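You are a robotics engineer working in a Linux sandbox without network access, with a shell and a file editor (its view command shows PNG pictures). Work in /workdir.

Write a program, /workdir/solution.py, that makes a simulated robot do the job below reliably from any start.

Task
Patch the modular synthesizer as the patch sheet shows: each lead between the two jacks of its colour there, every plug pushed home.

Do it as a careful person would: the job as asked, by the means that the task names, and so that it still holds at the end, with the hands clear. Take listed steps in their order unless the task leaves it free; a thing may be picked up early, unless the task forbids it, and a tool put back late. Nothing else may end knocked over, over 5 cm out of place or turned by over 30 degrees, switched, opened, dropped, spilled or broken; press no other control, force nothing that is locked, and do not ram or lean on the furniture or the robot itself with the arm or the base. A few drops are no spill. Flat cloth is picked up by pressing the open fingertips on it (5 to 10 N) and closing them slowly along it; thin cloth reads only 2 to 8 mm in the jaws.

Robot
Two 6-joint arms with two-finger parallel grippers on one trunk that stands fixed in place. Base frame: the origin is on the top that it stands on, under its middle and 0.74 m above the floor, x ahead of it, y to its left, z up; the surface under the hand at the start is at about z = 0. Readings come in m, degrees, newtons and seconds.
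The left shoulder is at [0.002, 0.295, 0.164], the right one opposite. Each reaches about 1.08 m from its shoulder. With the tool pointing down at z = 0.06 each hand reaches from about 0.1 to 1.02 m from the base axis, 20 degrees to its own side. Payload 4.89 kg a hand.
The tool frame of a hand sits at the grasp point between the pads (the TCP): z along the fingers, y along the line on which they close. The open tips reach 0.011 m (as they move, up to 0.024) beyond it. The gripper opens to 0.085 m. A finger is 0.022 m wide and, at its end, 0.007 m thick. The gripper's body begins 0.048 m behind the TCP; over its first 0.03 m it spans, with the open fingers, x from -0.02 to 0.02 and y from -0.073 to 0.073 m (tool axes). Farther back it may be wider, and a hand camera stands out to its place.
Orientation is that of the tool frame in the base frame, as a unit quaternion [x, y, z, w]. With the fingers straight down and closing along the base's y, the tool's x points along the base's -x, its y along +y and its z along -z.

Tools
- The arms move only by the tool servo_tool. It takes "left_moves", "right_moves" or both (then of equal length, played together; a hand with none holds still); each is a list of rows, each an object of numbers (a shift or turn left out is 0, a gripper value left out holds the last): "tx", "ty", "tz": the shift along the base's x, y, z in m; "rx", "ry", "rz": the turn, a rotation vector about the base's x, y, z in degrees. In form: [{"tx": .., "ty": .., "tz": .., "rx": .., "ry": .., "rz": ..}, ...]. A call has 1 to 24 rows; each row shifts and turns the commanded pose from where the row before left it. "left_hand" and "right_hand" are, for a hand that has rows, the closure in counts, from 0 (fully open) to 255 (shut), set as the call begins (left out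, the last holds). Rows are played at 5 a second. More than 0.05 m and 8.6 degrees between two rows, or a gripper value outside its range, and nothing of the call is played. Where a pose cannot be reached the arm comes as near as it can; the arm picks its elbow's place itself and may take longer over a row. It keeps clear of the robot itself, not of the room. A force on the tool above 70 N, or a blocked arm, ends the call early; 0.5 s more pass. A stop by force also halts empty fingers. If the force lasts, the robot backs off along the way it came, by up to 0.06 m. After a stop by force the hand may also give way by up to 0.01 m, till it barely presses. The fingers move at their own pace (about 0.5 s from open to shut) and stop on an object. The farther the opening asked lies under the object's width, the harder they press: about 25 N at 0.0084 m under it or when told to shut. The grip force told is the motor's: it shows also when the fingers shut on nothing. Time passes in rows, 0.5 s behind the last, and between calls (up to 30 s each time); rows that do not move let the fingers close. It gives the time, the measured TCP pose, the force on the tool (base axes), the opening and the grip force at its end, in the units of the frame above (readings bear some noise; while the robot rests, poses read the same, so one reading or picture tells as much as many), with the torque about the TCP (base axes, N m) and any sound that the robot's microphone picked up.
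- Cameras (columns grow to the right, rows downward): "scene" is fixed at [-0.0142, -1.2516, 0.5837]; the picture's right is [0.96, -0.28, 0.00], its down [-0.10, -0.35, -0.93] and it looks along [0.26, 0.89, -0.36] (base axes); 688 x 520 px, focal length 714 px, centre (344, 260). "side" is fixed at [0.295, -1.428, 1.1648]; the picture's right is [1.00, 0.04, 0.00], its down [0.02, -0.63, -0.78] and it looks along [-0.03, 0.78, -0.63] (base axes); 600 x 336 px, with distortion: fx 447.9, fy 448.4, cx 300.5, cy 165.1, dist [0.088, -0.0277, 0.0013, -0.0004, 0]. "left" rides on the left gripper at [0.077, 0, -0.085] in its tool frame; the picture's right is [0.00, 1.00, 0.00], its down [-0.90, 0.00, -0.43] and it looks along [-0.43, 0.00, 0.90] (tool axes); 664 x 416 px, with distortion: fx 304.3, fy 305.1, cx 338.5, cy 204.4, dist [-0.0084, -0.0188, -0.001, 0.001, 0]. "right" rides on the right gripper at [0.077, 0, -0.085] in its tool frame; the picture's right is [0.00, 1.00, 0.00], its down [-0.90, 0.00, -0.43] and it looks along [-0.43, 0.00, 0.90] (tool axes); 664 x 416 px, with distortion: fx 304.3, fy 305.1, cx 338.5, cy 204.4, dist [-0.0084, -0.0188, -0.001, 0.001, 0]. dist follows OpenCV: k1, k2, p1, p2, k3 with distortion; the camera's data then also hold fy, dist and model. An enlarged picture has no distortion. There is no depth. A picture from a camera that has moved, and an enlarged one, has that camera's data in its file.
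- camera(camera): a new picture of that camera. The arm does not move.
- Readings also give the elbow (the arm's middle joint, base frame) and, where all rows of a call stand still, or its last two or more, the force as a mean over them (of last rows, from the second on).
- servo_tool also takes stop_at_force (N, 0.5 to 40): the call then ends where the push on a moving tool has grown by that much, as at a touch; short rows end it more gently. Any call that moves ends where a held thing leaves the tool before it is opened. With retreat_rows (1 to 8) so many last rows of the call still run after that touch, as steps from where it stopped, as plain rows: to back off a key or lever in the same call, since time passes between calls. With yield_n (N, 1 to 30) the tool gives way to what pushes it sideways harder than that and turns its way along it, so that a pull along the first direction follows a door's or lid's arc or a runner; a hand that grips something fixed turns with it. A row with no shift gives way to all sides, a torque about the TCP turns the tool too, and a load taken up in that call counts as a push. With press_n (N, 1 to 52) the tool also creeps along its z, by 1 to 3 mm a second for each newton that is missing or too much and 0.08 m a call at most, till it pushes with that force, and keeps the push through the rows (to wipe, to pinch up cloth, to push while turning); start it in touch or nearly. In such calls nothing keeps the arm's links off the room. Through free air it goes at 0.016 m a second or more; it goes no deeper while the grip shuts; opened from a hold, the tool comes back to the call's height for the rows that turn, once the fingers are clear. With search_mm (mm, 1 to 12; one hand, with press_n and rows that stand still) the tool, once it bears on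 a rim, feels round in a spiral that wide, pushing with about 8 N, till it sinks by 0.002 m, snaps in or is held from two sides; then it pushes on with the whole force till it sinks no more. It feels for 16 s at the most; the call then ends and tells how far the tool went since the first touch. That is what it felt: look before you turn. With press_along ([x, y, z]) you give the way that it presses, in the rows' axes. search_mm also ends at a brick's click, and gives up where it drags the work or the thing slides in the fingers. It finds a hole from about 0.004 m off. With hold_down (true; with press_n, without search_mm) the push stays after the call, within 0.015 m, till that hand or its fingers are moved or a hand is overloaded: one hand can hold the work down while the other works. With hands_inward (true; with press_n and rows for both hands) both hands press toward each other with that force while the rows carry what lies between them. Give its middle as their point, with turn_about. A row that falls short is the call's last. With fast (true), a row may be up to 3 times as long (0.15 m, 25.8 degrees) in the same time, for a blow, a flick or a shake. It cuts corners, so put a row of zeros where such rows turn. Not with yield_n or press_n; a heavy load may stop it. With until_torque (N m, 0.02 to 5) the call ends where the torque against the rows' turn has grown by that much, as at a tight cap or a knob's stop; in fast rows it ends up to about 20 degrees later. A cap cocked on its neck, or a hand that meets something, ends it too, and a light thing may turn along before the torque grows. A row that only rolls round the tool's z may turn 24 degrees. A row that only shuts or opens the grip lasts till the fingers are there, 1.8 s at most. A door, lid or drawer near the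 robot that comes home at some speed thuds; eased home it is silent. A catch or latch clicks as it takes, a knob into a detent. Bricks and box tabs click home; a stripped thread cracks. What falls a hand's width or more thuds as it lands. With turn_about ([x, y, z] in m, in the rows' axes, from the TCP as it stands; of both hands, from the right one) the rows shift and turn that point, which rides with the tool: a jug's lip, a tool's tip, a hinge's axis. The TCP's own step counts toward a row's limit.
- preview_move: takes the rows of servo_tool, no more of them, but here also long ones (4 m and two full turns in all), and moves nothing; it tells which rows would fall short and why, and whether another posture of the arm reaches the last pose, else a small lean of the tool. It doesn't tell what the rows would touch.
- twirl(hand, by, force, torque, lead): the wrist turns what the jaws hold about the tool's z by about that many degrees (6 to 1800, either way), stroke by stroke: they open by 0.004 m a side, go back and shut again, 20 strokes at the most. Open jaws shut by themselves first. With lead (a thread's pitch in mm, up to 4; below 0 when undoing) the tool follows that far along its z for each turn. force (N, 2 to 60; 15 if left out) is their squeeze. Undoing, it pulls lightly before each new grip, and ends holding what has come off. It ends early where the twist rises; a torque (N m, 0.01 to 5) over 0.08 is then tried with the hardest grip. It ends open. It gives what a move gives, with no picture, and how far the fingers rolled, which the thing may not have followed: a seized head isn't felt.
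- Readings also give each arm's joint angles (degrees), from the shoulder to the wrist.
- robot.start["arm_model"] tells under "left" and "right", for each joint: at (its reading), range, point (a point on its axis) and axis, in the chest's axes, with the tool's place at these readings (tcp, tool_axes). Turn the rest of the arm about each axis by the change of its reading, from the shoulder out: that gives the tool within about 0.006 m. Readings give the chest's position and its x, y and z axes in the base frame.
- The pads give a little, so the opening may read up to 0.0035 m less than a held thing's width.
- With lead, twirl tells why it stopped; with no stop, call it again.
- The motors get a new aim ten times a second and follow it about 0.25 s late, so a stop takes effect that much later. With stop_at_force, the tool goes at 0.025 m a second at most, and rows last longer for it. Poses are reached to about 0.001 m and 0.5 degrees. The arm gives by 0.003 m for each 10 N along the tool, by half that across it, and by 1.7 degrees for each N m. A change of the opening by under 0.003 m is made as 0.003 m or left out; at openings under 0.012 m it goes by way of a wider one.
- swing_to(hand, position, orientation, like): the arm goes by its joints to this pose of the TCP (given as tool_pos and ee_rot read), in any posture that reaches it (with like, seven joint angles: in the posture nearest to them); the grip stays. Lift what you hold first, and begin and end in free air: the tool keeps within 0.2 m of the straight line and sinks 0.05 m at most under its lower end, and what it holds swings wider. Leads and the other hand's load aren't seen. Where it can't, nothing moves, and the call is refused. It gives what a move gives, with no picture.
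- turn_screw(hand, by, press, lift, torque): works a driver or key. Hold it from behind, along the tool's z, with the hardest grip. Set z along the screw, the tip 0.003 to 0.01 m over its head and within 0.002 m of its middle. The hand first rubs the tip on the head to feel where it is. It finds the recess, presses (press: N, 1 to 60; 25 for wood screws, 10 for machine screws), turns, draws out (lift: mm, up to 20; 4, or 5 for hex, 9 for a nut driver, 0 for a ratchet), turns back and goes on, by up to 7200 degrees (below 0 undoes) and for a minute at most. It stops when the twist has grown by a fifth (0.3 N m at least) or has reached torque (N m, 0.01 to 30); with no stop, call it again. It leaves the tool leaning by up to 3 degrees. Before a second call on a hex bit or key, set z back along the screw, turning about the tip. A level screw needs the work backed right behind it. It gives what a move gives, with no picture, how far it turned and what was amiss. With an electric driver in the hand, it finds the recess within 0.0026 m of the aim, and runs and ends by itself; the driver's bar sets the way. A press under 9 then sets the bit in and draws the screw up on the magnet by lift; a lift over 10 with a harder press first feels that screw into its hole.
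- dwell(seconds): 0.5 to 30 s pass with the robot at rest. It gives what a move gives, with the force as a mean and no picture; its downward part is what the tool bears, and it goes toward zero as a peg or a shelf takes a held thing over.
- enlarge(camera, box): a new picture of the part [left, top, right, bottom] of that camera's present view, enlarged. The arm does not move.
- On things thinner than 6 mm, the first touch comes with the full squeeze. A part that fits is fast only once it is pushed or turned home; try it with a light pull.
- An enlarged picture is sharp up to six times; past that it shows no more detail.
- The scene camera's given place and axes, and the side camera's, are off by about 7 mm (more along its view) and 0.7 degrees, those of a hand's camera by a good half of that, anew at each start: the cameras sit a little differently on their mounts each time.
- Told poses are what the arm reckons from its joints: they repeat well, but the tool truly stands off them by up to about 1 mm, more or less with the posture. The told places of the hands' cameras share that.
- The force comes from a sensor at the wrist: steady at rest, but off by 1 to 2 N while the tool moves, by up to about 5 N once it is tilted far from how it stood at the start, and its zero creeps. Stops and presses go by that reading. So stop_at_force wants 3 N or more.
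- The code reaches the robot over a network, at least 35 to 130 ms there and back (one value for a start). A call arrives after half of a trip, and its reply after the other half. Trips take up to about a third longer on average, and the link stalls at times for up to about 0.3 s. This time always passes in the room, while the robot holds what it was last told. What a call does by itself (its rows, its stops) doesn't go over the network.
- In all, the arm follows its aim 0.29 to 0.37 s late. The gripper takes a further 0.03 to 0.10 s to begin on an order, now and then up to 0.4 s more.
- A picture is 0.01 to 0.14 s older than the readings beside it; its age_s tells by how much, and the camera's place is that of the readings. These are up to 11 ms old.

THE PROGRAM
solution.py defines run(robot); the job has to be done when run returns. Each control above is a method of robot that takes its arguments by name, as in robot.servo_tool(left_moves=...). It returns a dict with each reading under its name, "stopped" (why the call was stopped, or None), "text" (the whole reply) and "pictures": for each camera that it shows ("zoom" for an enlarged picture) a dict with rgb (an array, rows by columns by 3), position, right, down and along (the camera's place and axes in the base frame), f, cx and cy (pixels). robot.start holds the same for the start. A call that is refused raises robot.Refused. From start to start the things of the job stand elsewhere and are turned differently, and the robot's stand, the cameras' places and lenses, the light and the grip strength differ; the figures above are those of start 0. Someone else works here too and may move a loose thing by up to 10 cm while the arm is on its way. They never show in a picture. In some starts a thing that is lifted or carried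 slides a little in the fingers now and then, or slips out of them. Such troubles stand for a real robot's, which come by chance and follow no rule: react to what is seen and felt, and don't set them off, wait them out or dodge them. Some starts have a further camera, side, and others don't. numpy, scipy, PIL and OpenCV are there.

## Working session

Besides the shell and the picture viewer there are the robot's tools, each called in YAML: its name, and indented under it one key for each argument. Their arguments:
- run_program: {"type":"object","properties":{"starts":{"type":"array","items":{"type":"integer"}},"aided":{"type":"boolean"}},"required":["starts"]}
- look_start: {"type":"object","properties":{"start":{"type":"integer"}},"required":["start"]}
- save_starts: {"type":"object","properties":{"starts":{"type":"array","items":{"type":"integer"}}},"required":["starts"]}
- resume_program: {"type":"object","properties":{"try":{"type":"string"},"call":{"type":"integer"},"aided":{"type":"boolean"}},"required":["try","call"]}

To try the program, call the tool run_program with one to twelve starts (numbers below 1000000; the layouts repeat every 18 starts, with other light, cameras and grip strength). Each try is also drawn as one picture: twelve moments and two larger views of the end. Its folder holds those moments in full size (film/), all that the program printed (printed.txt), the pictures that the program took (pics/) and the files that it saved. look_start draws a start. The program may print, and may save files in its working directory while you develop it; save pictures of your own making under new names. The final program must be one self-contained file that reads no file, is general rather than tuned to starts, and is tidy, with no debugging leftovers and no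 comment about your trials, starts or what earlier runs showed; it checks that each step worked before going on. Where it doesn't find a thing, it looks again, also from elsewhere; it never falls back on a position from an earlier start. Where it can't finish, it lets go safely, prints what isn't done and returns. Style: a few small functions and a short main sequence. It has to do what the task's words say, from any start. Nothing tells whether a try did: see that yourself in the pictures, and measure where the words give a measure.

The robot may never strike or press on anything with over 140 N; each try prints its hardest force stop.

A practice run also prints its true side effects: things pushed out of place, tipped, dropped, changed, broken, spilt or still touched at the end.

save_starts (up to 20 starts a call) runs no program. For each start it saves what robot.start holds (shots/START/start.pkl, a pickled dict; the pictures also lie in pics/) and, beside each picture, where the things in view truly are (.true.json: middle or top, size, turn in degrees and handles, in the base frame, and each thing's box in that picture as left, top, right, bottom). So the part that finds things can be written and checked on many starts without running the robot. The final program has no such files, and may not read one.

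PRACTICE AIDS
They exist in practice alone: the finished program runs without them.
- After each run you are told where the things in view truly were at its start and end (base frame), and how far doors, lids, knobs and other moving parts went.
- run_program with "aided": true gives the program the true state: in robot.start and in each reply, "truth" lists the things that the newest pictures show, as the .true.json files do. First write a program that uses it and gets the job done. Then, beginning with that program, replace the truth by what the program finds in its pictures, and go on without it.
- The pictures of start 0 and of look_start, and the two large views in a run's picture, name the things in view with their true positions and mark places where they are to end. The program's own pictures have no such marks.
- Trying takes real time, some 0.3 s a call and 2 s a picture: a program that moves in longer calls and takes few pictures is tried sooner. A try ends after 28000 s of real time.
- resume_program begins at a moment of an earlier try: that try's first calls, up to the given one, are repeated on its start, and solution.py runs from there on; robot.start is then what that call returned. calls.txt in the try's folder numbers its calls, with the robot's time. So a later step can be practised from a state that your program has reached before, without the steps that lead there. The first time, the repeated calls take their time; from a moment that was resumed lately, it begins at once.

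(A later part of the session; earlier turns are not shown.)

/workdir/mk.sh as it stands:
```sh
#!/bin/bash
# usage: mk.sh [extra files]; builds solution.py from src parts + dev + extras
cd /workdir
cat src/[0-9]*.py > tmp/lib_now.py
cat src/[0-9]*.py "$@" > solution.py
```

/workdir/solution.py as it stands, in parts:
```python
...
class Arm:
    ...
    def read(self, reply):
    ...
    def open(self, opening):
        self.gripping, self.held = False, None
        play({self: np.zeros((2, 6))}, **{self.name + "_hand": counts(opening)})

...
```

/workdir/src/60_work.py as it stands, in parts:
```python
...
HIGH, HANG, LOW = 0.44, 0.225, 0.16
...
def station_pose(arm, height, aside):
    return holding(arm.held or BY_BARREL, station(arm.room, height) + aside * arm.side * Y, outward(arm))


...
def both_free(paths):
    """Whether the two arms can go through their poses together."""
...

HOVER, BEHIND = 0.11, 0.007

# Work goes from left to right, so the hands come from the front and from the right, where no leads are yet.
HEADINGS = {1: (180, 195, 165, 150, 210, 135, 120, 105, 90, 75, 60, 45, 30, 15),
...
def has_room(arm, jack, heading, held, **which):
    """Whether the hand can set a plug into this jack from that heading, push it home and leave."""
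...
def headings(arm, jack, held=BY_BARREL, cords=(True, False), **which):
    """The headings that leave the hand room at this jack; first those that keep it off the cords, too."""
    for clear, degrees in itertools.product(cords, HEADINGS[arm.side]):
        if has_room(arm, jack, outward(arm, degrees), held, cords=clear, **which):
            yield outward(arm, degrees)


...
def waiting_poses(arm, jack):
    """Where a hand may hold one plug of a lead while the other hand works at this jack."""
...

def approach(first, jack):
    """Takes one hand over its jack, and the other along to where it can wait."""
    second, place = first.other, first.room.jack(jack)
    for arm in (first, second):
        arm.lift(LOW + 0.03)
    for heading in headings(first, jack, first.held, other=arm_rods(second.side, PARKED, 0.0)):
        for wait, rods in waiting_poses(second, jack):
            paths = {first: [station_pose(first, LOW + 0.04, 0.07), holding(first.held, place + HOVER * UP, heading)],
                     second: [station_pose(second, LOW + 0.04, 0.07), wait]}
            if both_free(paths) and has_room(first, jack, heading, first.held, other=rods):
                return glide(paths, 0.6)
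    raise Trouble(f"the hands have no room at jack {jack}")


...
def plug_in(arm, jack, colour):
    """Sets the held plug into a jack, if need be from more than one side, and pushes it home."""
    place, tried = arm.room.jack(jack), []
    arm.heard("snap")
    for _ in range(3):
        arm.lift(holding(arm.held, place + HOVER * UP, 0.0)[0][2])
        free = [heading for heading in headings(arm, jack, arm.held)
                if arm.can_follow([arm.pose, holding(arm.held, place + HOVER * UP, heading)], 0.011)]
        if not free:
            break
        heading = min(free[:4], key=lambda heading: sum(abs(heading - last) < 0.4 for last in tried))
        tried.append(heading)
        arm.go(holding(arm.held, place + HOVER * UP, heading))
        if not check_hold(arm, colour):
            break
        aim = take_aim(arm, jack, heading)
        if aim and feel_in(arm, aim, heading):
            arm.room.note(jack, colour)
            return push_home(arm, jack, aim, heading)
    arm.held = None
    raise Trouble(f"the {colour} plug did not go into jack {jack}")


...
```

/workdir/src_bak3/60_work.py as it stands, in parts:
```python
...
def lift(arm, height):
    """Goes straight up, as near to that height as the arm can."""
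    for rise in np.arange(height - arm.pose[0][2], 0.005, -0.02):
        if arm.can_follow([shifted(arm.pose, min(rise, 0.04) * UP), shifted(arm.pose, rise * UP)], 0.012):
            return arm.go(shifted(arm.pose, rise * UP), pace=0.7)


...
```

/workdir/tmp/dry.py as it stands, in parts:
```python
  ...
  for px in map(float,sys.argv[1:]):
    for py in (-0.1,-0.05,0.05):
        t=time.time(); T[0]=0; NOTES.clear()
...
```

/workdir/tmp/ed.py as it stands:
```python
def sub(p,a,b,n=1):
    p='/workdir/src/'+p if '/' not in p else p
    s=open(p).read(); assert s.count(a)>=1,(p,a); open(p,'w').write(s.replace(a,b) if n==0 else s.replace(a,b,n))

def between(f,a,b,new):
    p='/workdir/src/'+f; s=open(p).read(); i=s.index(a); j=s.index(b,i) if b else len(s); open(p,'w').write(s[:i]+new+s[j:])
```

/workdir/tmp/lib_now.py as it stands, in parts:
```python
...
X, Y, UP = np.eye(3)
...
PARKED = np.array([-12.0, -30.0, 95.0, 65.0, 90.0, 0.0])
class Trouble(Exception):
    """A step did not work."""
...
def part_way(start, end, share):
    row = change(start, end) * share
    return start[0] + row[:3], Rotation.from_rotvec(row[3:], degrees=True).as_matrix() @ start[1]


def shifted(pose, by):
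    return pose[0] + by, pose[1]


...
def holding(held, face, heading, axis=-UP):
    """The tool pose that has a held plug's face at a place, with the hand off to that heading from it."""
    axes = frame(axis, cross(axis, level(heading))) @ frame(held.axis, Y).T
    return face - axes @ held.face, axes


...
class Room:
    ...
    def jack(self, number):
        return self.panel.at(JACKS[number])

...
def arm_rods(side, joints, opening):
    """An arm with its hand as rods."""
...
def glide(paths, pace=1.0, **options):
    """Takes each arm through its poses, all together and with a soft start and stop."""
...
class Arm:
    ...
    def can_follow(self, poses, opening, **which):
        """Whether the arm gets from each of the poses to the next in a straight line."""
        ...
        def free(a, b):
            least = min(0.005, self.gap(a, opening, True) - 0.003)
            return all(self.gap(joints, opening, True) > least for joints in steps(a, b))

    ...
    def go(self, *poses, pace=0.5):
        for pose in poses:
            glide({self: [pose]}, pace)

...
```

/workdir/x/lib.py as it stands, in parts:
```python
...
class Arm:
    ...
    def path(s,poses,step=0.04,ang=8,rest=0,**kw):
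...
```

```bash
cd /workdir && python - <<'E'
import sys; sys.path.insert(0,'tmp')
from ed import *
sub('src/60_work.py','''def approach(first, jack):
    """Takes one hand over its jack, and the other along to where it can wait."""
    second, place = first.other, first.room.jack(jack)
    for arm in (first, second):
        arm.lift(LOW + 0.03)
    for heading in headings(first, jack, first.held, other=arm_rods(second.side, PARKED, 0.0)):
        for wait, rods in waiting_poses(second, jack):
            paths = {first: [station_pose(first, LOW + 0.04, 0.07), holding(first.held, place + HOVER * UP, heading)],
                     second: [station_pose(second, LOW + 0.04, 0.07), wait]}
            if both_free(paths) and has_room(first, jack, heading, first.held, other=rods):
                return glide(paths, 0.6)
    raise Trouble(f"the hands have no room at jack {jack}")
''','''def by_way_of(start, goal, detour):
    return [start, shifted(part_way(start, goal, 0.5), detour), goal]


def approach(first, jack):
    """Takes one hand over its jack, and the other along to where it can wait."""
    second, place = first.other, first.room.jack(jack)
    for arm in (first, second):
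        arm.lift(LOW + 0.03)
    for heading in headings(first, jack, first.held, other=arm_rods(second.side, PARKED, 0.0)):
        for wait, rods in waiting_poses(second, jack):
            goals = {first: holding(first.held, place + HOVER * UP, heading), second: wait}
            for detour in DETOURS if has_room(first, jack, heading, first.held, other=rods) else []:
                paths = {arm: by_way_of(station_pose(arm, LOW + 0.04, 0.07), goal, detour * (1, first.side, 1))
                         for arm, goal in goals.items()}
                if both_free(paths):
                    return glide(paths, 0.6)
    raise Trouble(f"the hands have no room at jack {jack}")


def ways_to_jack(arm, jack):
    """The headings from which the held plug can be brought over a jack and set in, each with the way there."""
    for heading in headings(arm, jack, arm.held):
        hover = holding(arm.held, arm.room.jack(jack) + HOVER * UP, heading)
        ways = (by_way_of(arm.pose, hover, detour * (1, arm.side, 1)) for detour in DETOURS)
        for way in itertools.islice((way for way in ways if arm.can_follow(way, 0.011)), 1):
            yield heading, way
''')
sub('src/60_work.py','''        free = [heading for heading in headings(arm, jack, arm.held)
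                if arm.can_follow([arm.pose, holding(arm.held, place + HOVER * UP, heading)], 0.011)]
        if not free:
            break
        heading = min(free[:4], key=lambda heading: sum(abs(heading - last) < 0.4 for last in tried))
        tried.append(heading)
        arm.go(holding(arm.held, place + HOVER * UP, heading))
''','''        free = list(itertools.islice(ways_to_jack(arm, jack), 4))
        if not free:
            break
        heading, way = min(free, key=lambda pair: sum(abs(pair[0] - last) < 0.4 for last in tried))
        tried.append(heading)
        glide({arm: way[1:]}, 0.5)
''')
sub('src/60_work.py','''HOVER, BEHIND = 0.11, 0.007
''','''HOVER, BEHIND = 0.11, 0.007
DETOURS = np.array([(0, 0, 0), (0.05, 0, 0.02), (0, -0.06, 0.02), (0.05, -0.06, 0.04), (0.09, -0.04, 0.04), (0, 0, 0.06)])
''')
E
sed -i 's/for py in (-0.1,-0.05,0.05):/for py in (-0.1,-0.05,0.0,0.05,0.1):/' tmp/dry.py
./mk.sh; (python tmp/dry.py 0.268 > tmp/d1.txt 2>&1 &  python tmp/dry.py 0.318 0.368 > tmp/d2.txt 2>&1; wait); cat tmp/d1.txt tmp/d2.txt
```

```text
0.268 -0.1 ['purple', 'blue', 'yellow', 'red', 'green', 'orange'] 11
   7@60 15@165 2@150 14@180 1@165 16@60 0@165 12@90 4@120 18@75 6@120 19@75 ['0.00^0.35', '0.03^0.35', '0.03^0.16', '0.06^0.35']
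   home 12 views 4 T 947 cpu 36
   unreachable [(15, 'no hand has room at th'), (1, 'no hand has room at th')]
0.268 -0.05 ['red', 'blue', 'yellow', 'purple', 'green', 'orange'] 0
   0@180 12@105 2@165 14@105 1@180 16@90 7@75 15@180 4@210 18@75 6@120 19@75 ['0.03^0.35']
   home 12 views 4 T 977 cpu 14
   unreachable [(0, 'the left arm finds no '), (15, 'no hand has room at th')]
0.268 0.0 ['red', 'blue', 'yellow', 'purple', 'green', 'orange'] 0
   0@180 12@105 2@180 14@105 1@180 16@105 7@75 15@180 4@165 18@90 6@120 19@75 ['0.03^0.35']
   home 12 views 4 T 953 cpu 11
   unreachable [(15, 'no hand has room at th')]
0.268 0.05 ['red', 'yellow', 'blue', 'purple', 'green', 'orange'] 2
   0@195 12@105 1@195 16@105 2@180 14@105 7@90 15@180 4@180 18@90 6@165 19@90 []
   home 12 views 4 T 984 cpu 13
   unreachable [(1, 'no hand has room at th'), (15, 'no hand has room at th')]
0.268 0.1 ['blue', 'yellow', 'red', 'purple', 'green', 'orange'] 3
   2@195 14@105 1@60 16@105 0@45 12@105 7@105 15@180 4@180 18@105 6@180 19@105 []
   home 12 views 4 T 966 cpu 14
   unreachable [(1, 'no hand has room at th'), (15, 'no hand has room at th')]
0.318 -0.1 ['red', 'blue', 'yellow', 'purple', 'green', 'orange'] 0
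   0@180 12@105 2@180 14@105 1@180 16@90 7@90 15@180 4@180 18@90 6@180 19@90 ['0.03^0.35']
   home 12 views 4 T 964 cpu 10
   unreachable [(0, 'the left arm finds no '), (15, 'no hand has room at th')]
0.318 -0.05 ['red', 'blue', 'yellow', 'purple', 'green', 'orange'] 0
   0@180 12@105 2@180 14@105 1@180 16@105 7@90 15@180 4@180 18@90 6@180 19@90 ['0.06^0.35']
   home 12 views 4 T 976 cpu 12
   unreachable [(15, 'no hand has room at th')]
0.318 0.0 ['red', 'blue', 'yellow', 'purple', 'green', 'orange'] 0
   0@180 12@105 2@180 14@105 1@180 16@105 7@90 15@180 4@180 18@90 6@180 19@90 []
   home 12 views 4 T 958 cpu 10
   unreachable [(15, 'no hand has room at th')]
0.318 0.05 ['red', 'yellow', 'blue', 'purple', 'green', 'orange'] 2
   0@195 12@105 1@195 16@105 2@180 14@105 7@105 15@180 4@180 18@105 6@180 19@105 []
   home 12 views 4 T 976 cpu 11
   unreachable [(15, 'no hand has room at th')]
0.318 0.1 ['blue', 'yellow', 'red', 'purple', 'green', 'orange'] 3
   2@195 14@105 1@75 16@105 0@75 12@105 7@105 15@180 4@180 18@105 6@180 19@105 []
   home 12 views 4 T 957 cpu 13
   unreachable [(1, 'no hand has room at th'), (15, 'no hand has room at th')]
0.368 -0.1 ['red', 'blue', 'yellow', 'purple', 'green', 'orange'] 0
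   0@180 12@105 2@180 14@105 1@180 16@105 7@90 15@180 4@180 18@105 6@180 19@105 []
   home 12 views 4 T 960 cpu 10
   unreachable [(15, 'no hand has room at th')]
0.368 -0.05 ['red', 'blue', 'yellow', 'purple', 'green', 'orange'] 0
   0@180 12@105 2@180 14@105 1@180 16@105 7@105 15@180 4@180 18@105 6@180 19@105 []
   home 12 views 4 T 958 cpu 9
   unreachable [(15, 'no hand has room at th')]
0.368 0.0 ['red', 'blue', 'yellow', 'purple', 'green', 'orange'] 0
   0@180 12@105 2@180 14@105 1@180 16@105 7@105 15@180 4@180 18@105 6@180 19@105 []
   home 12 views 4 T 959 cpu 10
   unreachable [(15, 'no hand has room at th')]
0.368 0.05 ['red', 'blue', 'yellow', 'purple', 'green', 'orange'] 0
   0@195 12@105 2@180 14@105 1@180 16@105 7@105 15@180 4@180 18@105 6@180 19@105 []
   home 12 views 4 T 964 cpu 10
   unreachable [(15, 'no hand has room at th')]
0.368 0.1 ['red', 'yellow', 'blue', 'purple', 'green', 'orange'] 2
   0@210 12@105 1@195 16@105 2@195 14@105 7@105 15@180 4@180 18@105 6@180 19@105 []
   home 12 views 4 T 972 cpu 11
   unreachable [(1, 'no hand has room at th'), (15, 'no hand has room at th')]
```

```bash
cd /workdir && cp -r src src_bak5 && ./mk.sh src/dev.py && python -c "import ast;ast.parse(open('solution.py').read())"
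```

```text
(no output)
```

run_program:
  starts: [9,11,13,15,16,17,0,1,2,5,10,14]
  aided: true

```text
start 9: the program ran to its end; ended at 1386 s after 688 calls; force stops 0; side effects: none; picture: runs/026_start9/film.png
truly, at the start (base frame, m): red patch lead middle [0.158, 0.219, 0.003]; red plug middle [0.195, 0.13, 0.006], turned 175.0 degrees; red plug middle [0.228, 0.152, 0.006], turned -179.0 degrees; yellow patch lead middle [0.217, -0.377, 0.003]; yellow plug middle [0.19, -0.285, 0.006], turned 148.0 degrees; yellow plug middle [0.229, -0.282, 0.006], turned 22.0 degrees; blue patch lead middle [0.588, -0.315, 0.003]; blue plug middle [0.563, -0.221, 0.006], turned 60.0 degrees; blue plug middle [0.603, -0.219, 0.006], turned 155.0 degrees; green patch lead middle [0.272, -0.249, 0.003]; green plug middle [0.214, -0.172, 0.006], turned 55.0 degrees; green plug middle [0.25, -0.155, 0.006], turned 177.0 degrees; orange patch lead middle [0.394, 0.31, 0.003]; orange plug middle [0.38, 0.214, 0.006], turned 1.0 degrees; purple patch lead middle [0.52, -0.329, 0.003]; purple plug middle [0.466, -0.249, 0.006], turned 166.0 degrees
truly, at the end (base frame, m): red patch lead middle [0.387, 0.085, 0.113]; red plug middle [0.326, 0.087, 0.059], turned -134.0 degrees; red plug middle [0.363, 0.027, 0.059], turned 161.0 degrees; yellow patch lead middle [0.334, -0.019, 0.077]; yellow plug middle [0.326, 0.057, 0.059], turned 56.0 degrees; yellow plug middle [0.363, -0.096, 0.059], turned 26.0 degrees; blue patch lead middle [0.392, 0.018, 0.106]; blue plug middle [0.363, -0.034, 0.059], turned 48.0 degrees; blue plug middle [0.326, 0.026, 0.059], turned 84.0 degrees; green patch lead middle [0.389, -0.079, 0.1]; green plug middle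 [0.363, -0.157, 0.059], turned 66.0 degrees; green plug middle [0.326, -0.035, 0.059], turned 97.0 degrees; orange patch lead middle [0.382, -0.119, 0.129]; orange plug middle [0.326, -0.096, 0.059], turned -145.0 degrees; orange plug middle [0.363, -0.187, 0.059], turned 175.0 degrees; purple patch lead middle [0.394, -0.091, 0.096]
All leads are patched.
cpu 43

start 11: the program ran to its end; ended at 1378 s after 666 calls; force stops 0; side effects: none; picture: runs/026_start11/film.png
truly, at the start (base frame, m): red patch lead middle [0.204, 0.331, 0.003]; red plug middle [0.224, 0.236, 0.006], turned 164.0 degrees; red plug middle [0.261, 0.252, 0.006], turned 170.0 degrees; yellow patch lead middle [0.201, -0.254, 0.003]; yellow plug middle [0.212, -0.158, 0.006], turned 125.0 degrees; yellow plug middle [0.25, -0.171, 0.006], turned -1.0 degrees; blue patch lead middle [0.518, -0.262, 0.003]; blue plug middle [0.467, -0.18, 0.006], turned 100.0 degrees; blue plug middle [0.505, -0.166, 0.006], turned 170.0 degrees; green patch lead middle [0.314, -0.303, 0.004]; green plug middle [0.29, -0.205, 0.006], turned 7.0 degrees; green plug middle [0.333, -0.211, 0.006], turned -28.0 degrees; orange patch lead middle [0.297, 0.353, 0.003]; orange plug middle [0.368, 0.287, 0.006], turned 56.0 degrees; purple patch lead middle [0.367, -0.236, 0.003]; purple plug middle [0.384, -0.143, 0.006], turned 11.0 degrees
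truly, at the end (base frame, m): red patch lead middle [0.384, 0.187, 0.12]; red plug middle [0.326, 0.187, 0.059], turned -136.0 degrees; red plug middle [0.363, 0.126, 0.059], turned 166.0 degrees; yellow patch lead middle [0.385, 0.094, 0.109]; yellow plug middle [0.363, 0.004, 0.059], turned 43.0 degrees; yellow plug middle [0.326, 0.157, 0.059], turned 98.0 degrees; blue patch lead middle [0.393, 0.111, 0.106]; blue plug middle [0.363, 0.065, 0.059], turned 47.0 degrees; blue plug middle [0.326, 0.126, 0.059], turned 85.0 degrees; green patch lead middle [0.391, 0.02, 0.105]; green plug middle [0.363, -0.057, 0.059], turned 38.0 degrees; green plug middle [0.326, 0.065, 0.059], turned 93.0 degrees; orange patch lead middle [0.38, -0.02, 0.131]; orange plug middle [0.326, 0.004, 0.059], turned -153.0 degrees; orange plug middle [0.363, -0.087, 0.059], turned -177.0 degrees; purple patch lead middle [0.327, 0.015, 0.071]
All leads are patched.
cpu 43

start 13: the program ran to its end; ended at 2753 s after 1305 calls; force stops 0; side effects: none; picture: runs/026_start13/film.png
truly, at the start (base frame, m): red patch lead middle [0.213, 0.317, 0.003]; red plug middle [0.186, 0.224, 0.006], turned 136.0 degrees; red plug middle [0.226, 0.221, 0.006], turned 142.0 degrees; yellow patch lead middle [0.1, -0.176, 0.003]; yellow plug middle [0.14, -0.088, 0.006], turned 108.0 degrees; yellow plug middle [0.172, -0.111, 0.006], turned -18.0 degrees; blue patch lead middle [0.56, -0.301, 0.003]; blue plug middle [0.541, -0.206, 0.006], turned 80.0 degrees; blue plug middle [0.581, -0.206, 0.006], turned 150.0 degrees; green patch lead middle [0.305, -0.321, 0.003]; green plug middle [0.302, -0.224, 0.006], turned 27.0 degrees; green plug middle [0.341,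 -0.231, 0.006], turned 133.0 degrees; orange patch lead middle [0.303, 0.309, 0.003]; purple patch lead middle [0.385, -0.299, 0.003]; purple plug middle [0.386, -0.202, 0.006], turned 132.0 degrees; purple plug middle [0.425, -0.21, 0.006], turned 6.0 degrees
truly, at the end (base frame, m): red patch lead middle [0.267, -0.208, 0.017]; red plug middle [0.284, -0.268, 0.008], turned 90.0 degrees; red plug middle [0.249, -0.241, 0.008], turned -51.0 degrees; yellow patch lead middle [0.339, 0.033, 0.08]; yellow plug middle [0.326, 0.107, 0.059], turned 59.0 degrees; yellow plug middle [0.363, -0.046, 0.059], turned 16.0 degrees; blue patch lead middle [0.392, 0.067, 0.092]; blue plug middle [0.363, 0.015, 0.059], turned 45.0 degrees; blue plug middle [0.326, 0.076, 0.059], turned 90.0 degrees; green patch lead middle [0.39, -0.029, 0.103]; green plug middle [0.363, -0.106, 0.059], turned 42.0 degrees; green plug middle [0.326, 0.015, 0.059], turned 94.0 degrees; orange patch lead middle [0.383, -0.072, 0.13]; orange plug middle [0.326, -0.046, 0.059], turned -148.0 degrees; orange plug middle [0.363, -0.137, 0.059], turned 161.0 degrees; purple patch lead middle [0.394, -0.043, 0.1]
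Trouble: the red plug did not go into jack 0.
Trouble: the red plug did not go into jack 0.
Trouble: the red plug did not go into jack 0.
Trouble: the red plug did not go into jack 0.
Trouble: the red plug did not go into jack 0.
Trouble: the red plug did not go into jack 0.
Trouble: the red plug did not go into jack 0.
Trouble: the red plug did not go into jack 0.
Trouble: the red plug was not caught.
Trouble: the red plug was not caught.
Trouble: a move was stopped (stopped in row 20 (left hand): the held thing left the tool; the commanded pose is now the measured one).
Trouble: the red plug did not go into jack 0.
Not patched: red.
cpu 79

start 15: the program ran to its end; ended at 1402 s after 658 calls; force stops 0; side effects: none; picture: runs/026_start15/film.png
truly, at the start (base frame, m): red patch lead middle [0.166, 0.246, 0.003]; red plug middle [0.177, 0.15, 0.006], turned 159.0 degrees; red plug middle [0.215, 0.162, 0.006], turned 165.0 degrees; yellow patch lead middle [0.192, -0.25, 0.003]; yellow plug middle [0.171, -0.156, 0.006], turned 144.0 degrees; yellow plug middle [0.211, -0.156, 0.006], turned 18.0 degrees; blue patch lead middle [0.456, -0.329, 0.003]; blue plug middle [0.484, -0.236, 0.006], turned 52.0 degrees; blue plug middle [0.519, -0.255, 0.006], turned 122.0 degrees; green patch lead middle [0.348, -0.365, 0.004]; green plug middle [0.301, -0.28, 0.006], turned 22.0 degrees; green plug middle [0.34, -0.268, 0.006], turned -37.0 degrees; orange patch lead middle [0.315, 0.351, 0.003]; purple patch lead middle [0.339, -0.277, 0.003]; purple plug middle [0.274, -0.206, 0.006], turned 143.0 degrees; purple plug middle [0.308, -0.186, 0.006], turned 55.0 degrees
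truly, at the end (base frame, m): red patch lead middle [0.386, 0.136, 0.116]; red plug middle [0.326, 0.137, 0.059], turned -139.0 degrees; red plug middle [0.363, 0.076, 0.059], turned 165.0 degrees; yellow patch lead middle [0.333, 0.031, 0.078]; yellow plug middle [0.326, 0.107, 0.059], turned 41.0 degrees; yellow plug middle [0.363, -0.046, 0.059], turned 33.0 degrees; blue patch lead middle [0.392, 0.065, 0.108]; blue plug middle [0.363, 0.015, 0.059], turned 47.0 degrees; blue plug middle [0.326, 0.076, 0.059], turned 83.0 degrees; green patch lead middle [0.39, -0.03, 0.103]; green plug middle [0.363, -0.107, 0.059], turned 46.0 degrees; green plug middle [0.326, 0.015, 0.059], turned 90.0 degrees; orange patch lead middle [0.32, -0.095, 0.087]; orange plug middle [0.363, -0.137, 0.059], turned -121.0 degrees; orange plug middle [0.326, -0.046, 0.059], turned -151.0 degrees; purple patch lead middle [0.394, -0.042, 0.1]
All leads are patched.
cpu 43

start 16: the program ran to its end; ended at 1385 s after 694 calls; force stops 0; side effects: none; picture: runs/026_start16/film.png
truly, at the start (base frame, m): red patch lead middle [0.279, 0.33, 0.003]; red plug middle [0.265, 0.234, 0.006], turned 144.0 degrees; red plug middle [0.305, 0.236, 0.006], turned 150.0 degrees; yellow patch lead middle [0.205, -0.247, 0.003]; yellow plug middle [0.226, -0.153, 0.006], turned 119.0 degrees; yellow plug middle [0.263, -0.17, 0.006], turned -7.0 degrees; blue patch lead middle [0.467, -0.315, 0.003]; blue plug middle [0.487, -0.22, 0.006], turned 57.0 degrees; blue plug middle [0.524, -0.236, 0.006], turned 127.0 degrees; green patch lead middle [0.288, -0.354, 0.003]; green plug middle [0.294, -0.257, 0.006], turned 21.0 degrees; green plug middle [0.333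, -0.268, 0.006], turned 127.0 degrees; orange patch lead middle [0.37, 0.299, 0.003]; orange plug middle [0.396, 0.206, 0.006], turned 160.0 degrees; orange plug middle [0.432, 0.225, 0.006], turned 48.0 degrees; purple patch lead middle [0.373, -0.334, 0.003]
truly, at the end (base frame, m): red patch lead middle [0.387, 0.135, 0.116]; red plug middle [0.326, 0.137, 0.059], turned -132.0 degrees; red plug middle [0.363, 0.076, 0.059], turned 159.0 degrees; yellow patch lead middle [0.331, 0.032, 0.081]; yellow plug middle [0.326, 0.107, 0.059], turned 41.0 degrees; yellow plug middle [0.363, -0.046, 0.059], turned 27.0 degrees; blue patch lead middle [0.393, 0.065, 0.108]; blue plug middle [0.363, 0.015, 0.059], turned 46.0 degrees; blue plug middle [0.326, 0.076, 0.059], turned 73.0 degrees; green patch lead middle [0.327, -0.052, 0.081]; green plug middle [0.326, 0.015, 0.059], turned 45.0 degrees; green plug middle [0.363, -0.107, 0.059], turned 13.0 degrees; orange patch lead middle [0.392, -0.073, 0.113]; orange plug middle [0.326, -0.046, 0.059], turned -169.0 degrees; orange plug middle [0.363, -0.137, 0.059], turned 178.0 degrees; purple patch lead middle [0.394, -0.042, 0.099]
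All leads are patched.
cpu 43

start 17: the program ran to its end; ended at 1374 s after 669 calls; force stops 0; side effects: none; picture: runs/026_start17/film.png
truly, at the start (base frame, m): red patch lead middle [0.272, 0.194, 0.003]; red plug middle [0.208, 0.121, 0.006], turned 112.0 degrees; red plug middle [0.243, 0.102, 0.006], turned 118.0 degrees; yellow patch lead middle [0.252, -0.296, 0.003]; yellow plug middle [0.195, -0.218, 0.006], turned 167.0 degrees; yellow plug middle [0.232, -0.202, 0.006], turned 42.0 degrees; blue patch lead middle [0.498, -0.39, 0.003]; blue plug middle [0.458, -0.302, 0.006], turned 93.0 degrees; blue plug middle [0.497, -0.293, 0.006], turned 163.0 degrees; green patch lead middle [0.327, -0.354, 0.003]; green plug middle [0.303, -0.26, 0.006], turned 33.0 degrees; green plug middle [0.343, -0.258, 0.006], turned 154.0 degrees; orange patch lead middle [0.453, 0.286, 0.003]; orange plug middle [0.389, 0.213, 0.006], turned 102.0 degrees; orange plug middle [0.423, 0.194, 0.006], turned -9.0 degrees; purple patch lead middle [0.412, -0.411, 0.003]
truly, at the end (base frame, m): red patch lead middle [0.388, 0.083, 0.115]; red plug middle [0.326, 0.087, 0.059], turned -132.0 degrees; red plug middle [0.363, 0.026, 0.059], turned 159.0 degrees; yellow patch lead middle [0.333, -0.018, 0.077]; yellow plug middle [0.326, 0.057, 0.059], turned 49.0 degrees; yellow plug middle [0.363, -0.096, 0.059], turned 26.0 degrees; blue patch lead middle [0.392, 0.016, 0.107]; blue plug middle [0.363, -0.035, 0.059], turned 50.0 degrees; blue plug middle [0.326, 0.026, 0.059], turned 84.0 degrees; green patch lead middle [0.39, -0.08, 0.102]; green plug middle [0.363, -0.157, 0.059], turned 52.0 degrees; green plug middle [0.326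, -0.035, 0.06], turned 88.0 degrees; orange patch lead middle [0.38, -0.119, 0.13]; orange plug middle [0.326, -0.096, 0.059], turned -142.0 degrees; orange plug middle [0.363, -0.187, 0.059], turned 176.0 degrees; purple patch lead middle [0.392, -0.086, 0.094]
All leads are patched.
cpu 44

start 0: the program ran to its end; ended at 1511 s after 742 calls; force stops 0; side effects: none; picture: runs/026_start0/film.png
truly, at the start (base frame, m): red patch lead middle [0.156, 0.16, 0.003]; yellow patch lead middle [0.265, -0.345, 0.003]; yellow plug middle [0.207, -0.272, 0.006], turned -169.0 degrees; yellow plug middle [0.241, -0.25, 0.006], turned 42.0 degrees; blue patch lead middle [0.482, -0.374, 0.003]; blue plug middle [0.496, -0.278, 0.006], turned 60.0 degrees; blue plug middle [0.534, -0.292, 0.006], turned 131.0 degrees; green patch lead middle [0.373, -0.461, 0.003]; green plug middle [0.31, -0.387, 0.006], turned 169.0 degrees; green plug middle [0.345, -0.368, 0.006], turned -172.0 degrees; orange patch lead middle [0.398, 0.259, 0.003]; orange plug middle [0.382, 0.164, 0.006], turned -1.0 degrees; purple patch lead middle [0.381, -0.389, 0.007]; purple plug middle [0.353, -0.296, 0.006], turned 175.0 degrees; purple plug middle [0.393, -0.295, 0.006], turned 23.0 degrees; patch sheet middle [0.594, 0.02, 0.133], turned -84.0 degrees
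truly, at the end (base frame, m): red patch lead middle [0.34, -0.008, 0.075]; red plug middle [0.363, -0.024, 0.06], turned -164.0 degrees; red plug middle [0.326, 0.037, 0.059], turned -110.0 degrees; yellow patch lead middle [0.331, -0.071, 0.075]; yellow plug middle [0.326, 0.007, 0.059], turned 42.0 degrees; yellow plug middle [0.363, -0.146, 0.059], turned 13.0 degrees; blue patch lead middle [0.39, -0.033, 0.088]; blue plug middle [0.363, -0.085, 0.059], turned 47.0 degrees; blue plug middle [0.326, -0.024, 0.059], turned 87.0 degrees; green patch lead middle [0.327, -0.152, 0.081]; green plug middle [0.326, -0.085, 0.059], turned 44.0 degrees; green plug middle [0.363, -0.207, 0.059], turned 16.0 degrees; orange patch lead middle [0.382, -0.166, 0.125]; orange plug middle [0.326, -0.146, 0.059], turned -123.0 degrees; orange plug middle [0.363, -0.237, 0.059], turned 175.0 degrees; purple patch lead middle [0.388, -0.131, 0.094]
All leads are patched.
cpu 47

start 1: the program ran to its end; ended at 2041 s after 984 calls; force stops 1, the hardest at 80 N; side effects: none; picture: runs/026_start1/film.png
truly, at the start (base frame, m): red patch lead middle [0.236, 0.181, 0.003]; red plug middle [0.211, 0.087, 0.006], turned 138.0 degrees; red plug middle [0.251, 0.085, 0.006], turned 144.0 degrees; yellow patch lead middle [0.287, -0.355, 0.003]; yellow plug middle [0.215, -0.29, 0.006], turned 162.0 degrees; yellow plug middle [0.247, -0.266, 0.006], turned 46.0 degrees; blue patch lead middle [0.475, -0.398, 0.003]; blue plug middle [0.458, -0.303, 0.006], turned 56.0 degrees; blue plug middle [0.498, -0.303, 0.006], turned 151.0 degrees; green patch lead middle [0.245, -0.275, 0.004]; green plug middle [0.202, -0.186, 0.006], turned 115.0 degrees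; green plug middle [0.242, -0.182, 0.006], turned 175.0 degrees; orange patch lead middle [0.381, 0.248, 0.003]; orange plug middle [0.408, 0.155, 0.006], turned 160.0 degrees; orange plug middle [0.443, 0.174, 0.006], turned 49.0 degrees; purple patch lead middle [0.414, -0.392, 0.003]
truly, at the end (base frame, m): red patch lead middle [0.335, 0.088, 0.136]; red plug middle [0.363, 0.026, 0.059], turned -25.0 degrees; red plug middle [0.326, 0.087, 0.059], turned -96.0 degrees; yellow patch lead middle [0.338, -0.019, 0.082]; yellow plug middle [0.326, 0.057, 0.059], turned 29.0 degrees; yellow plug middle [0.363, -0.096, 0.059], turned 1.0 degrees; blue patch lead middle [0.392, 0.015, 0.089]; blue plug middle [0.363, -0.035, 0.059], turned 51.0 degrees; blue plug middle [0.326, 0.026, 0.059], turned 68.0 degrees; green patch lead middle [0.327, -0.099, 0.081]; green plug middle [0.326, -0.034, 0.059], turned 60.0 degrees; green plug middle [0.363, -0.157, 0.059], turned 16.0 degrees; orange patch lead middle [0.379, -0.12, 0.133]; orange plug middle [0.326, -0.096, 0.059], turned -151.0 degrees; orange plug middle [0.363, -0.187, 0.059], turned 175.0 degrees; purple patch lead middle [0.393, -0.092, 0.092]
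Trouble: a move was stopped (stopped in row 6 (left hand): the force on the tool passed its limit at 80 N (the readings are from after the stop); the commanded pose is now the measured one).
Trouble: the left arm fell short.
Trouble: the red plug did not go into jack 12.
Trouble: the plug in jack 0 was not caught.
Trouble: the plug in jack 0 was not caught.
All leads are patched.
cpu 54

start 2: the program ran to its end; ended at 2284 s after 1120 calls; force stops 0; side effects: none; picture: runs/026_start2/film.png
truly, at the start (base frame, m): red patch lead middle [0.198, 0.231, 0.003]; red plug middle [0.153, 0.145, 0.006], turned 125.0 degrees; red plug middle [0.191, 0.134, 0.006], turned 131.0 degrees; yellow patch lead middle [0.089, -0.194, 0.003]; yellow plug middle [0.055, -0.104, 0.006], turned 153.0 degrees; yellow plug middle [0.094, -0.098, 0.006], turned 27.0 degrees; blue patch lead middle [0.523, -0.281, 0.003]; blue plug middle [0.483, -0.192, 0.006], turned 93.0 degrees; blue plug middle [0.522, -0.183, 0.006], turned 163.0 degrees; green patch lead middle [0.202, -0.218, 0.003]; green plug middle [0.156, -0.133, 0.006], turned 53.0 degrees; green plug middle [0.195, -0.122, 0.006], turned 159.0 degrees; orange patch lead middle [0.338, 0.361, 0.003]; orange plug middle [0.342, 0.264, 0.006], turned 146.0 degrees; orange plug middle [0.381, 0.273, 0.006], turned 35.0 degrees; purple patch lead middle [0.403, -0.281, 0.003]
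truly, at the end (base frame, m): red patch lead middle [0.342, 0.167, 0.097]; red plug middle [0.276, 0.187, 0.059], turned 154.0 degrees; red plug middle [0.313, 0.126, 0.059], turned -24.0 degrees; yellow patch lead middle [0.276, 0.085, 0.089]; yellow plug middle [0.276, 0.157, 0.059], turned 59.0 degrees; yellow plug middle [0.313, 0.004, 0.059], turned 33.0 degrees; blue patch lead middle [0.339, 0.117, 0.087]; blue plug middle [0.313, 0.065, 0.059], turned 63.0 degrees; blue plug middle [0.276, 0.126, 0.059], turned 59.0 degrees; green patch lead middle [0.34, 0.017, 0.096]; green plug middle [0.313, -0.057, 0.059], turned 44.0 degrees; green plug middle [0.276, 0.065, 0.059], turned 93.0 degrees; orange patch lead middle [0.331, -0.021, 0.131]; orange plug middle [0.276, 0.004, 0.059], turned -139.0 degrees; orange plug middle [0.313, -0.087, 0.059], turned 159.0 degrees; purple patch lead middle [0.278, 0.016, 0.073]
Trouble: the hanging red plug was not caught well.
Trouble: the hanging red plug was not caught well.
Trouble: the hanging red plug was not caught well.
Trouble: the hanging red plug was not caught well.
All leads are patched.
cpu 67

start 5: the program ran to its end; ended at 1594 s after 742 calls; force stops 0; side effects: none; picture: runs/026_start5/film.png
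truly, at the start (base frame, m): red patch lead middle [0.224, 0.276, 0.003]; red plug middle [0.182, 0.188, 0.006], turned 127.0 degrees; red plug middle [0.221, 0.179, 0.006], turned 133.0 degrees; yellow patch lead middle [0.212, -0.313, 0.003]; yellow plug middle [0.182, -0.225, 0.006], turned 172.0 degrees; yellow plug middle [0.22, -0.215, 0.006], turned 22.0 degrees; blue patch lead middle [0.462, -0.398, 0.003]; blue plug middle [0.455, -0.302, 0.006], turned 72.0 degrees; blue plug middle [0.495, -0.307, 0.006], turned 143.0 degrees; green patch lead middle [0.256, -0.394, 0.003]; green plug middle [0.242, -0.297, 0.006], turned 83.0 degrees; green plug middle [0.282, -0.3, 0.006], turned 148.0 degrees; orange patch lead middle [0.387, 0.31, 0.003]; orange plug middle [0.361, 0.217, 0.006], turned 128.0 degrees; orange plug middle [0.401, 0.214, 0.006], turned 17.0 degrees; purple patch lead middle [0.328, -0.342, 0.003]
truly, at the end (base frame, m): red patch lead middle [0.298, 0.039, 0.078]; red plug middle [0.313, 0.026, 0.06], turned -154.0 degrees; red plug middle [0.276, 0.087, 0.059], turned -100.0 degrees; yellow patch lead middle [0.338, -0.009, 0.102]; yellow plug middle [0.313, -0.096, 0.059], turned 37.0 degrees; yellow plug middle [0.276, 0.057, 0.059], turned 84.0 degrees; blue patch lead middle [0.342, 0.016, 0.098]; blue plug middle [0.313, -0.035, 0.059], turned 43.0 degrees; blue plug middle [0.276, 0.026, 0.059], turned 90.0 degrees; green patch lead middle [0.28, -0.1, 0.076]; green plug middle [0.276, -0.035, 0.059], turned 59.0 degrees; green plug middle [0.313, -0.157, 0.059], turned 28.0 degrees; orange patch lead middle [0.326, -0.119, 0.133]; orange plug middle [0.276, -0.096, 0.059], turned -107.0 degrees; orange plug middle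 [0.313, -0.187, 0.059], turned 179.0 degrees; purple patch lead middle [0.343, -0.089, 0.098]
Trouble: the left arm finds no free way.
All leads are patched.
cpu 51

start 10: the program ran to its end; ended at 1375 s after 661 calls; force stops 0; side effects: none; picture: runs/026_start10/film.png
truly, at the start (base frame, m): red patch lead middle [0.149, 0.267, 0.003]; red plug middle [0.183, 0.176, 0.006], turned 173.0 degrees; red plug middle [0.217, 0.197, 0.006], turned 179.0 degrees; yellow patch lead middle [0.155, -0.263, 0.003]; yellow plug middle [0.129, -0.17, 0.006], turned 147.0 degrees; yellow plug middle [0.169, -0.167, 0.006], turned 21.0 degrees; blue patch lead middle [0.419, -0.36, 0.003]; blue plug middle [0.424, -0.263, 0.006], turned 42.0 degrees; blue plug middle [0.463, -0.274, 0.006], turned 137.0 degrees; green patch lead middle [0.22, -0.321, 0.003]; green plug middle [0.248, -0.228, 0.006], turned 1.0 degrees; green plug middle [0.284, -0.247, 0.006], turned 123.0 degrees; orange patch lead middle [0.34, 0.344, 0.003]; orange plug middle [0.302, 0.255, 0.006], turned 120.0 degrees; orange plug middle [0.342, 0.247, 0.006], turned 9.0 degrees; purple patch lead middle [0.35, -0.342, 0.003]
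truly, at the end (base frame, m): red patch lead middle [0.338, 0.135, 0.112]; red plug middle [0.276, 0.137, 0.059], turned -138.0 degrees; red plug middle [0.313, 0.076, 0.059], turned 167.0 degrees; yellow patch lead middle [0.335, 0.045, 0.106]; yellow plug middle [0.313, -0.046, 0.059], turned 42.0 degrees; yellow plug middle [0.276, 0.107, 0.059], turned 94.0 degrees; blue patch lead middle [0.341, 0.068, 0.105]; blue plug middle [0.313, 0.015, 0.059], turned 60.0 degrees; blue plug middle [0.276, 0.076, 0.059], turned 74.0 degrees; green patch lead middle [0.34, -0.028, 0.105]; green plug middle [0.313, -0.106, 0.059], turned 58.0 degrees; green plug middle [0.276, 0.015, 0.059], turned 92.0 degrees; orange patch lead middle [0.332, -0.071, 0.13]; orange plug middle [0.276, -0.046, 0.059], turned -155.0 degrees; orange plug middle [0.313, -0.137, 0.059], turned -179.0 degrees; purple patch lead middle [0.344, -0.04, 0.102]
All leads are patched.
cpu 43

start 14: the program ran to its end; ended at 1415 s after 662 calls; force stops 0; side effects: none; picture: runs/026_start14/film.png
truly, at the start (base frame, m): red patch lead middle [0.125, 0.229, 0.003]; red plug middle [0.126, 0.132, 0.006], turned 153.0 degrees; red plug middle [0.165, 0.141, 0.006], turned 159.0 degrees; yellow patch lead middle [0.012, -0.223, 0.003]; yellow plug middle [0.049, -0.134, 0.006], turned 109.0 degrees; yellow plug middle [0.082, -0.156, 0.006], turned -16.0 degrees; blue patch lead middle [0.399, -0.321, 0.003]; blue plug middle [0.364, -0.231, 0.006], turned 90.0 degrees; blue plug middle [0.404, -0.224, 0.006], turned 160.0 degrees; green patch lead middle [0.122, -0.143, 0.003]; green plug middle [0.081, -0.055, 0.006], turned 43.0 degrees; green plug middle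 [0.12, -0.046, 0.006], turned 164.0 degrees; orange patch lead middle [0.205, 0.339, 0.003]; orange plug middle [0.176, 0.246, 0.006], turned 126.0 degrees; purple patch lead middle [0.272, -0.254, 0.003]; purple plug middle [0.281, -0.158, 0.006], turned 126.0 degrees
truly, at the end (base frame, m): red patch lead middle [0.287, 0.184, 0.119]; red plug middle [0.226, 0.187, 0.059], turned -139.0 degrees; red plug middle [0.263, 0.126, 0.059], turned 164.0 degrees; yellow patch lead middle [0.287, 0.088, 0.114]; yellow plug middle [0.263, 0.004, 0.059], turned -25.0 degrees; yellow plug middle [0.226, 0.157, 0.059], turned 35.0 degrees; blue patch lead middle [0.293, 0.108, 0.104]; blue plug middle [0.263, 0.065, 0.059], turned 40.0 degrees; blue plug middle [0.226, 0.126, 0.059], turned 92.0 degrees; green patch lead middle [0.225, 0.0, 0.081]; green plug middle [0.226, 0.065, 0.059], turned 49.0 degrees; green plug middle [0.263, -0.057, 0.059], turned 33.0 degrees; orange patch lead middle [0.226, -0.048, 0.079]; orange plug middle [0.263, -0.087, 0.059], turned -145.0 degrees; orange plug middle [0.226, 0.004, 0.059], turned -139.0 degrees; purple patch lead middle [0.295, 0.006, 0.103]
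All leads are patched.
cpu 47
```

```bash
cd /workdir && cat x/dig.py && python x/dig.py '026_*' | cut -c1-220 | head -150
```

```text
import sys,re,glob,collections
for d in sorted(sum((glob.glob('/workdir/runs/'+p) for p in sys.argv[1:]),[]),key=lambda d:int(d.split('start')[-1])):
    T=open(d+'/trace.txt').read().splitlines()
    out=[]
    for l in T:
        m=re.match(r'\[(\d+) t([\d.]+) p(\d+)\] +(.*)',l)
        if not m: continue
        n,t,p,s=m.groups(); w=s.split()
        if w[0]=='plan_pick' and w[1]!='None': out.append('|pick'+('+' if '(1.0)' in s[-8:] else '-'))
        elif w[0]=='catch': out.append(f"{w[2][0]}{w[1][0].upper()}{w[3]}"+('' if w[4]=='ok' else f'!p{p}'))
        elif w[0]=='feel_in' and w[3]=='MISS': out.append(f'feel{w[2]}!p{p}')
        elif w[0]=='find_hole' and w[1]=='MISS': out.append(f'nohole p{p}')
        elif w[0]=='take_aim' and 'MISS' in s: out.append(f'noaim p{p}')
        elif w[0]=='push_home' and w[1]!='TROUBLE': out.append(f'[{w[1].strip("()")}]'+('' if w[2]=='ok' else '!'))
        elif w[0]=='EVENT': out.append('EV('+w[1]+' '+re.sub(r'stopped in row \d+|the commanded.*?(\[|$)','',' '.join(w[2:]))[:50]+f' p{p})')
        elif 'TROUBLE' in s: out.append('T('+' '.join(w[2:])[-22:]+f' p{p})')
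        elif w[0]=='examine' and w[1]!='same': out.append('EX('+s[16:s.index(':')-2]+f'p{p})')
        elif w[0] in('unplug','lay_down','push_again'): out.append(w[0])
        elif w[0]=='force': out.append(f'F({w[1]} p{p})')
    o=[]
    for x in out:
        if not o or re.sub(r'p\d+','',x)!=re.sub(r'p\d+','',o[-1]): o.append(x)
    print(d.split('/')[-1],' '.join(o)[:1500],'\n')
026_start0 |pick- rL50 rR95 [0] [12] |pick+ bL50 bR95 [2] [14] |pick- yL50 yR95 [1] [16] |pick+ pL50!p99 pL10 pR95 [7] [15] |pick- gL50 gR95 [4] [18] |pick+ oR50 oL70!p159 oL30!p163 oL70 [6] [19] 

026_start1 |pick+ rR50 rL95 F(leave/push_home/plug_in p36) EV(leave/push_home/plug_in  (left hand): the force on the tool passed its lim p36) T( now the measured one) p36) feel105!p40 feel75!p42 feel105!p44 T(id not go i

026_start2 |pick+ rR50 rL95 F(leave/push_home/plug_in p36) EV(leave/push_home/plug_in ['heard: pop, thud'] p36) [0] [12]! EX({(0), (12)} {(0)}p42) |pick- rR50 rL120!p64 T(ug was not caught well p72) rL120!p78 T(ug was no

026_start5 |pick- rR50 rL70 [0] [12] |pick+ bL50 bR95 [2] [14] |pick+ yL50 yR95 [1] [16] |pick+ pL50 pR95 [7] [15] |pick- gL50 gR95 [4] [18] |pick+ oR50 oL95!p151 oL50!p160 tTleft!p163 oL95!p169 oL50 [6] [19] 

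026_start9 |pick+ rR50 rL95 [0] [12] |pick+ bL50 bR95 [2] [14] |pick- yL50 yR95 [1] [16] |pick+ pL50 pR95 [7] [15] |pick+ gL50 gR95 [4] [18] |pick+ oR50 oL95 [6] [19] 

026_start10 |pick+ rR50 rL95 [0] [12] |pick+ bL50 bR95 [2] [14] |pick+ yL50 yR95 [1] [16] |pick+ pL50 pR95 [7] [15] |pick+ gL50 gR95 [4] [18] |pick+ oR50 oL95 [6] [19] 

026_start11 |pick+ rR50 rL95 [0] [12] |pick+ bL50 bR95 [2] [14] |pick+ yL50 yR95 [1] [16] |pick- pL50 pR95 [7] [15] |pick+ gL50 gR95 [4] [18] |pick+ oR50 oL95 [6] [19] 

026_start13 |pick+ rR50 rL95 noaim p36 T(did not go into jack 0 p40) rL95 noaim p50 T(did not go into jack 0 p54) rL95 noaim p64 T(did not go into jack 0 p68) rL95 noaim p78 T(did not go into jack 0 p82) lay_down |pick+ 

026_start14 |pick+ rR50 rL95 [0] [12] |pick+ yR50 yL95 [1] [16] |pick+ bL50 bR95 [2] [14] |pick+ pL50 pR95 [7] [15] |pick- gL50 gR95 [4] [18] |pick- oR50 oL95 [6] [19] 

026_start15 |pick+ rR50 rL95 [0] [12] |pick+ bL50 bR95 [2] [14] |pick- yL50 yR95 [1] [16] |pick+ pL50 pR95 [7] [15] |pick+ gL50 gR95 [4] [18] |pick- oR50 oL95 [6] [19] 

026_start16 |pick+ rR50 rL95 [0] [12] |pick+ bL50 bR95 [2] [14] |pick- yL50 yR95 [1] [16] |pick+ pL50 pR95 [7] [15] |pick- gL50 gR95 [4] [18] |pick+ oR50 oL95 [6] [19] 

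026_start17 |pick+ rR50 rL95 [0] [12] |pick+ bL50 bR95 [2] [14] |pick- yL50 yR95 [1] [16] |pick+ pL50 pR95 [7] [15] |pick+ gL50 gR95 [4] [18] |pick+ oR50 oL95 [6] [19] 
```

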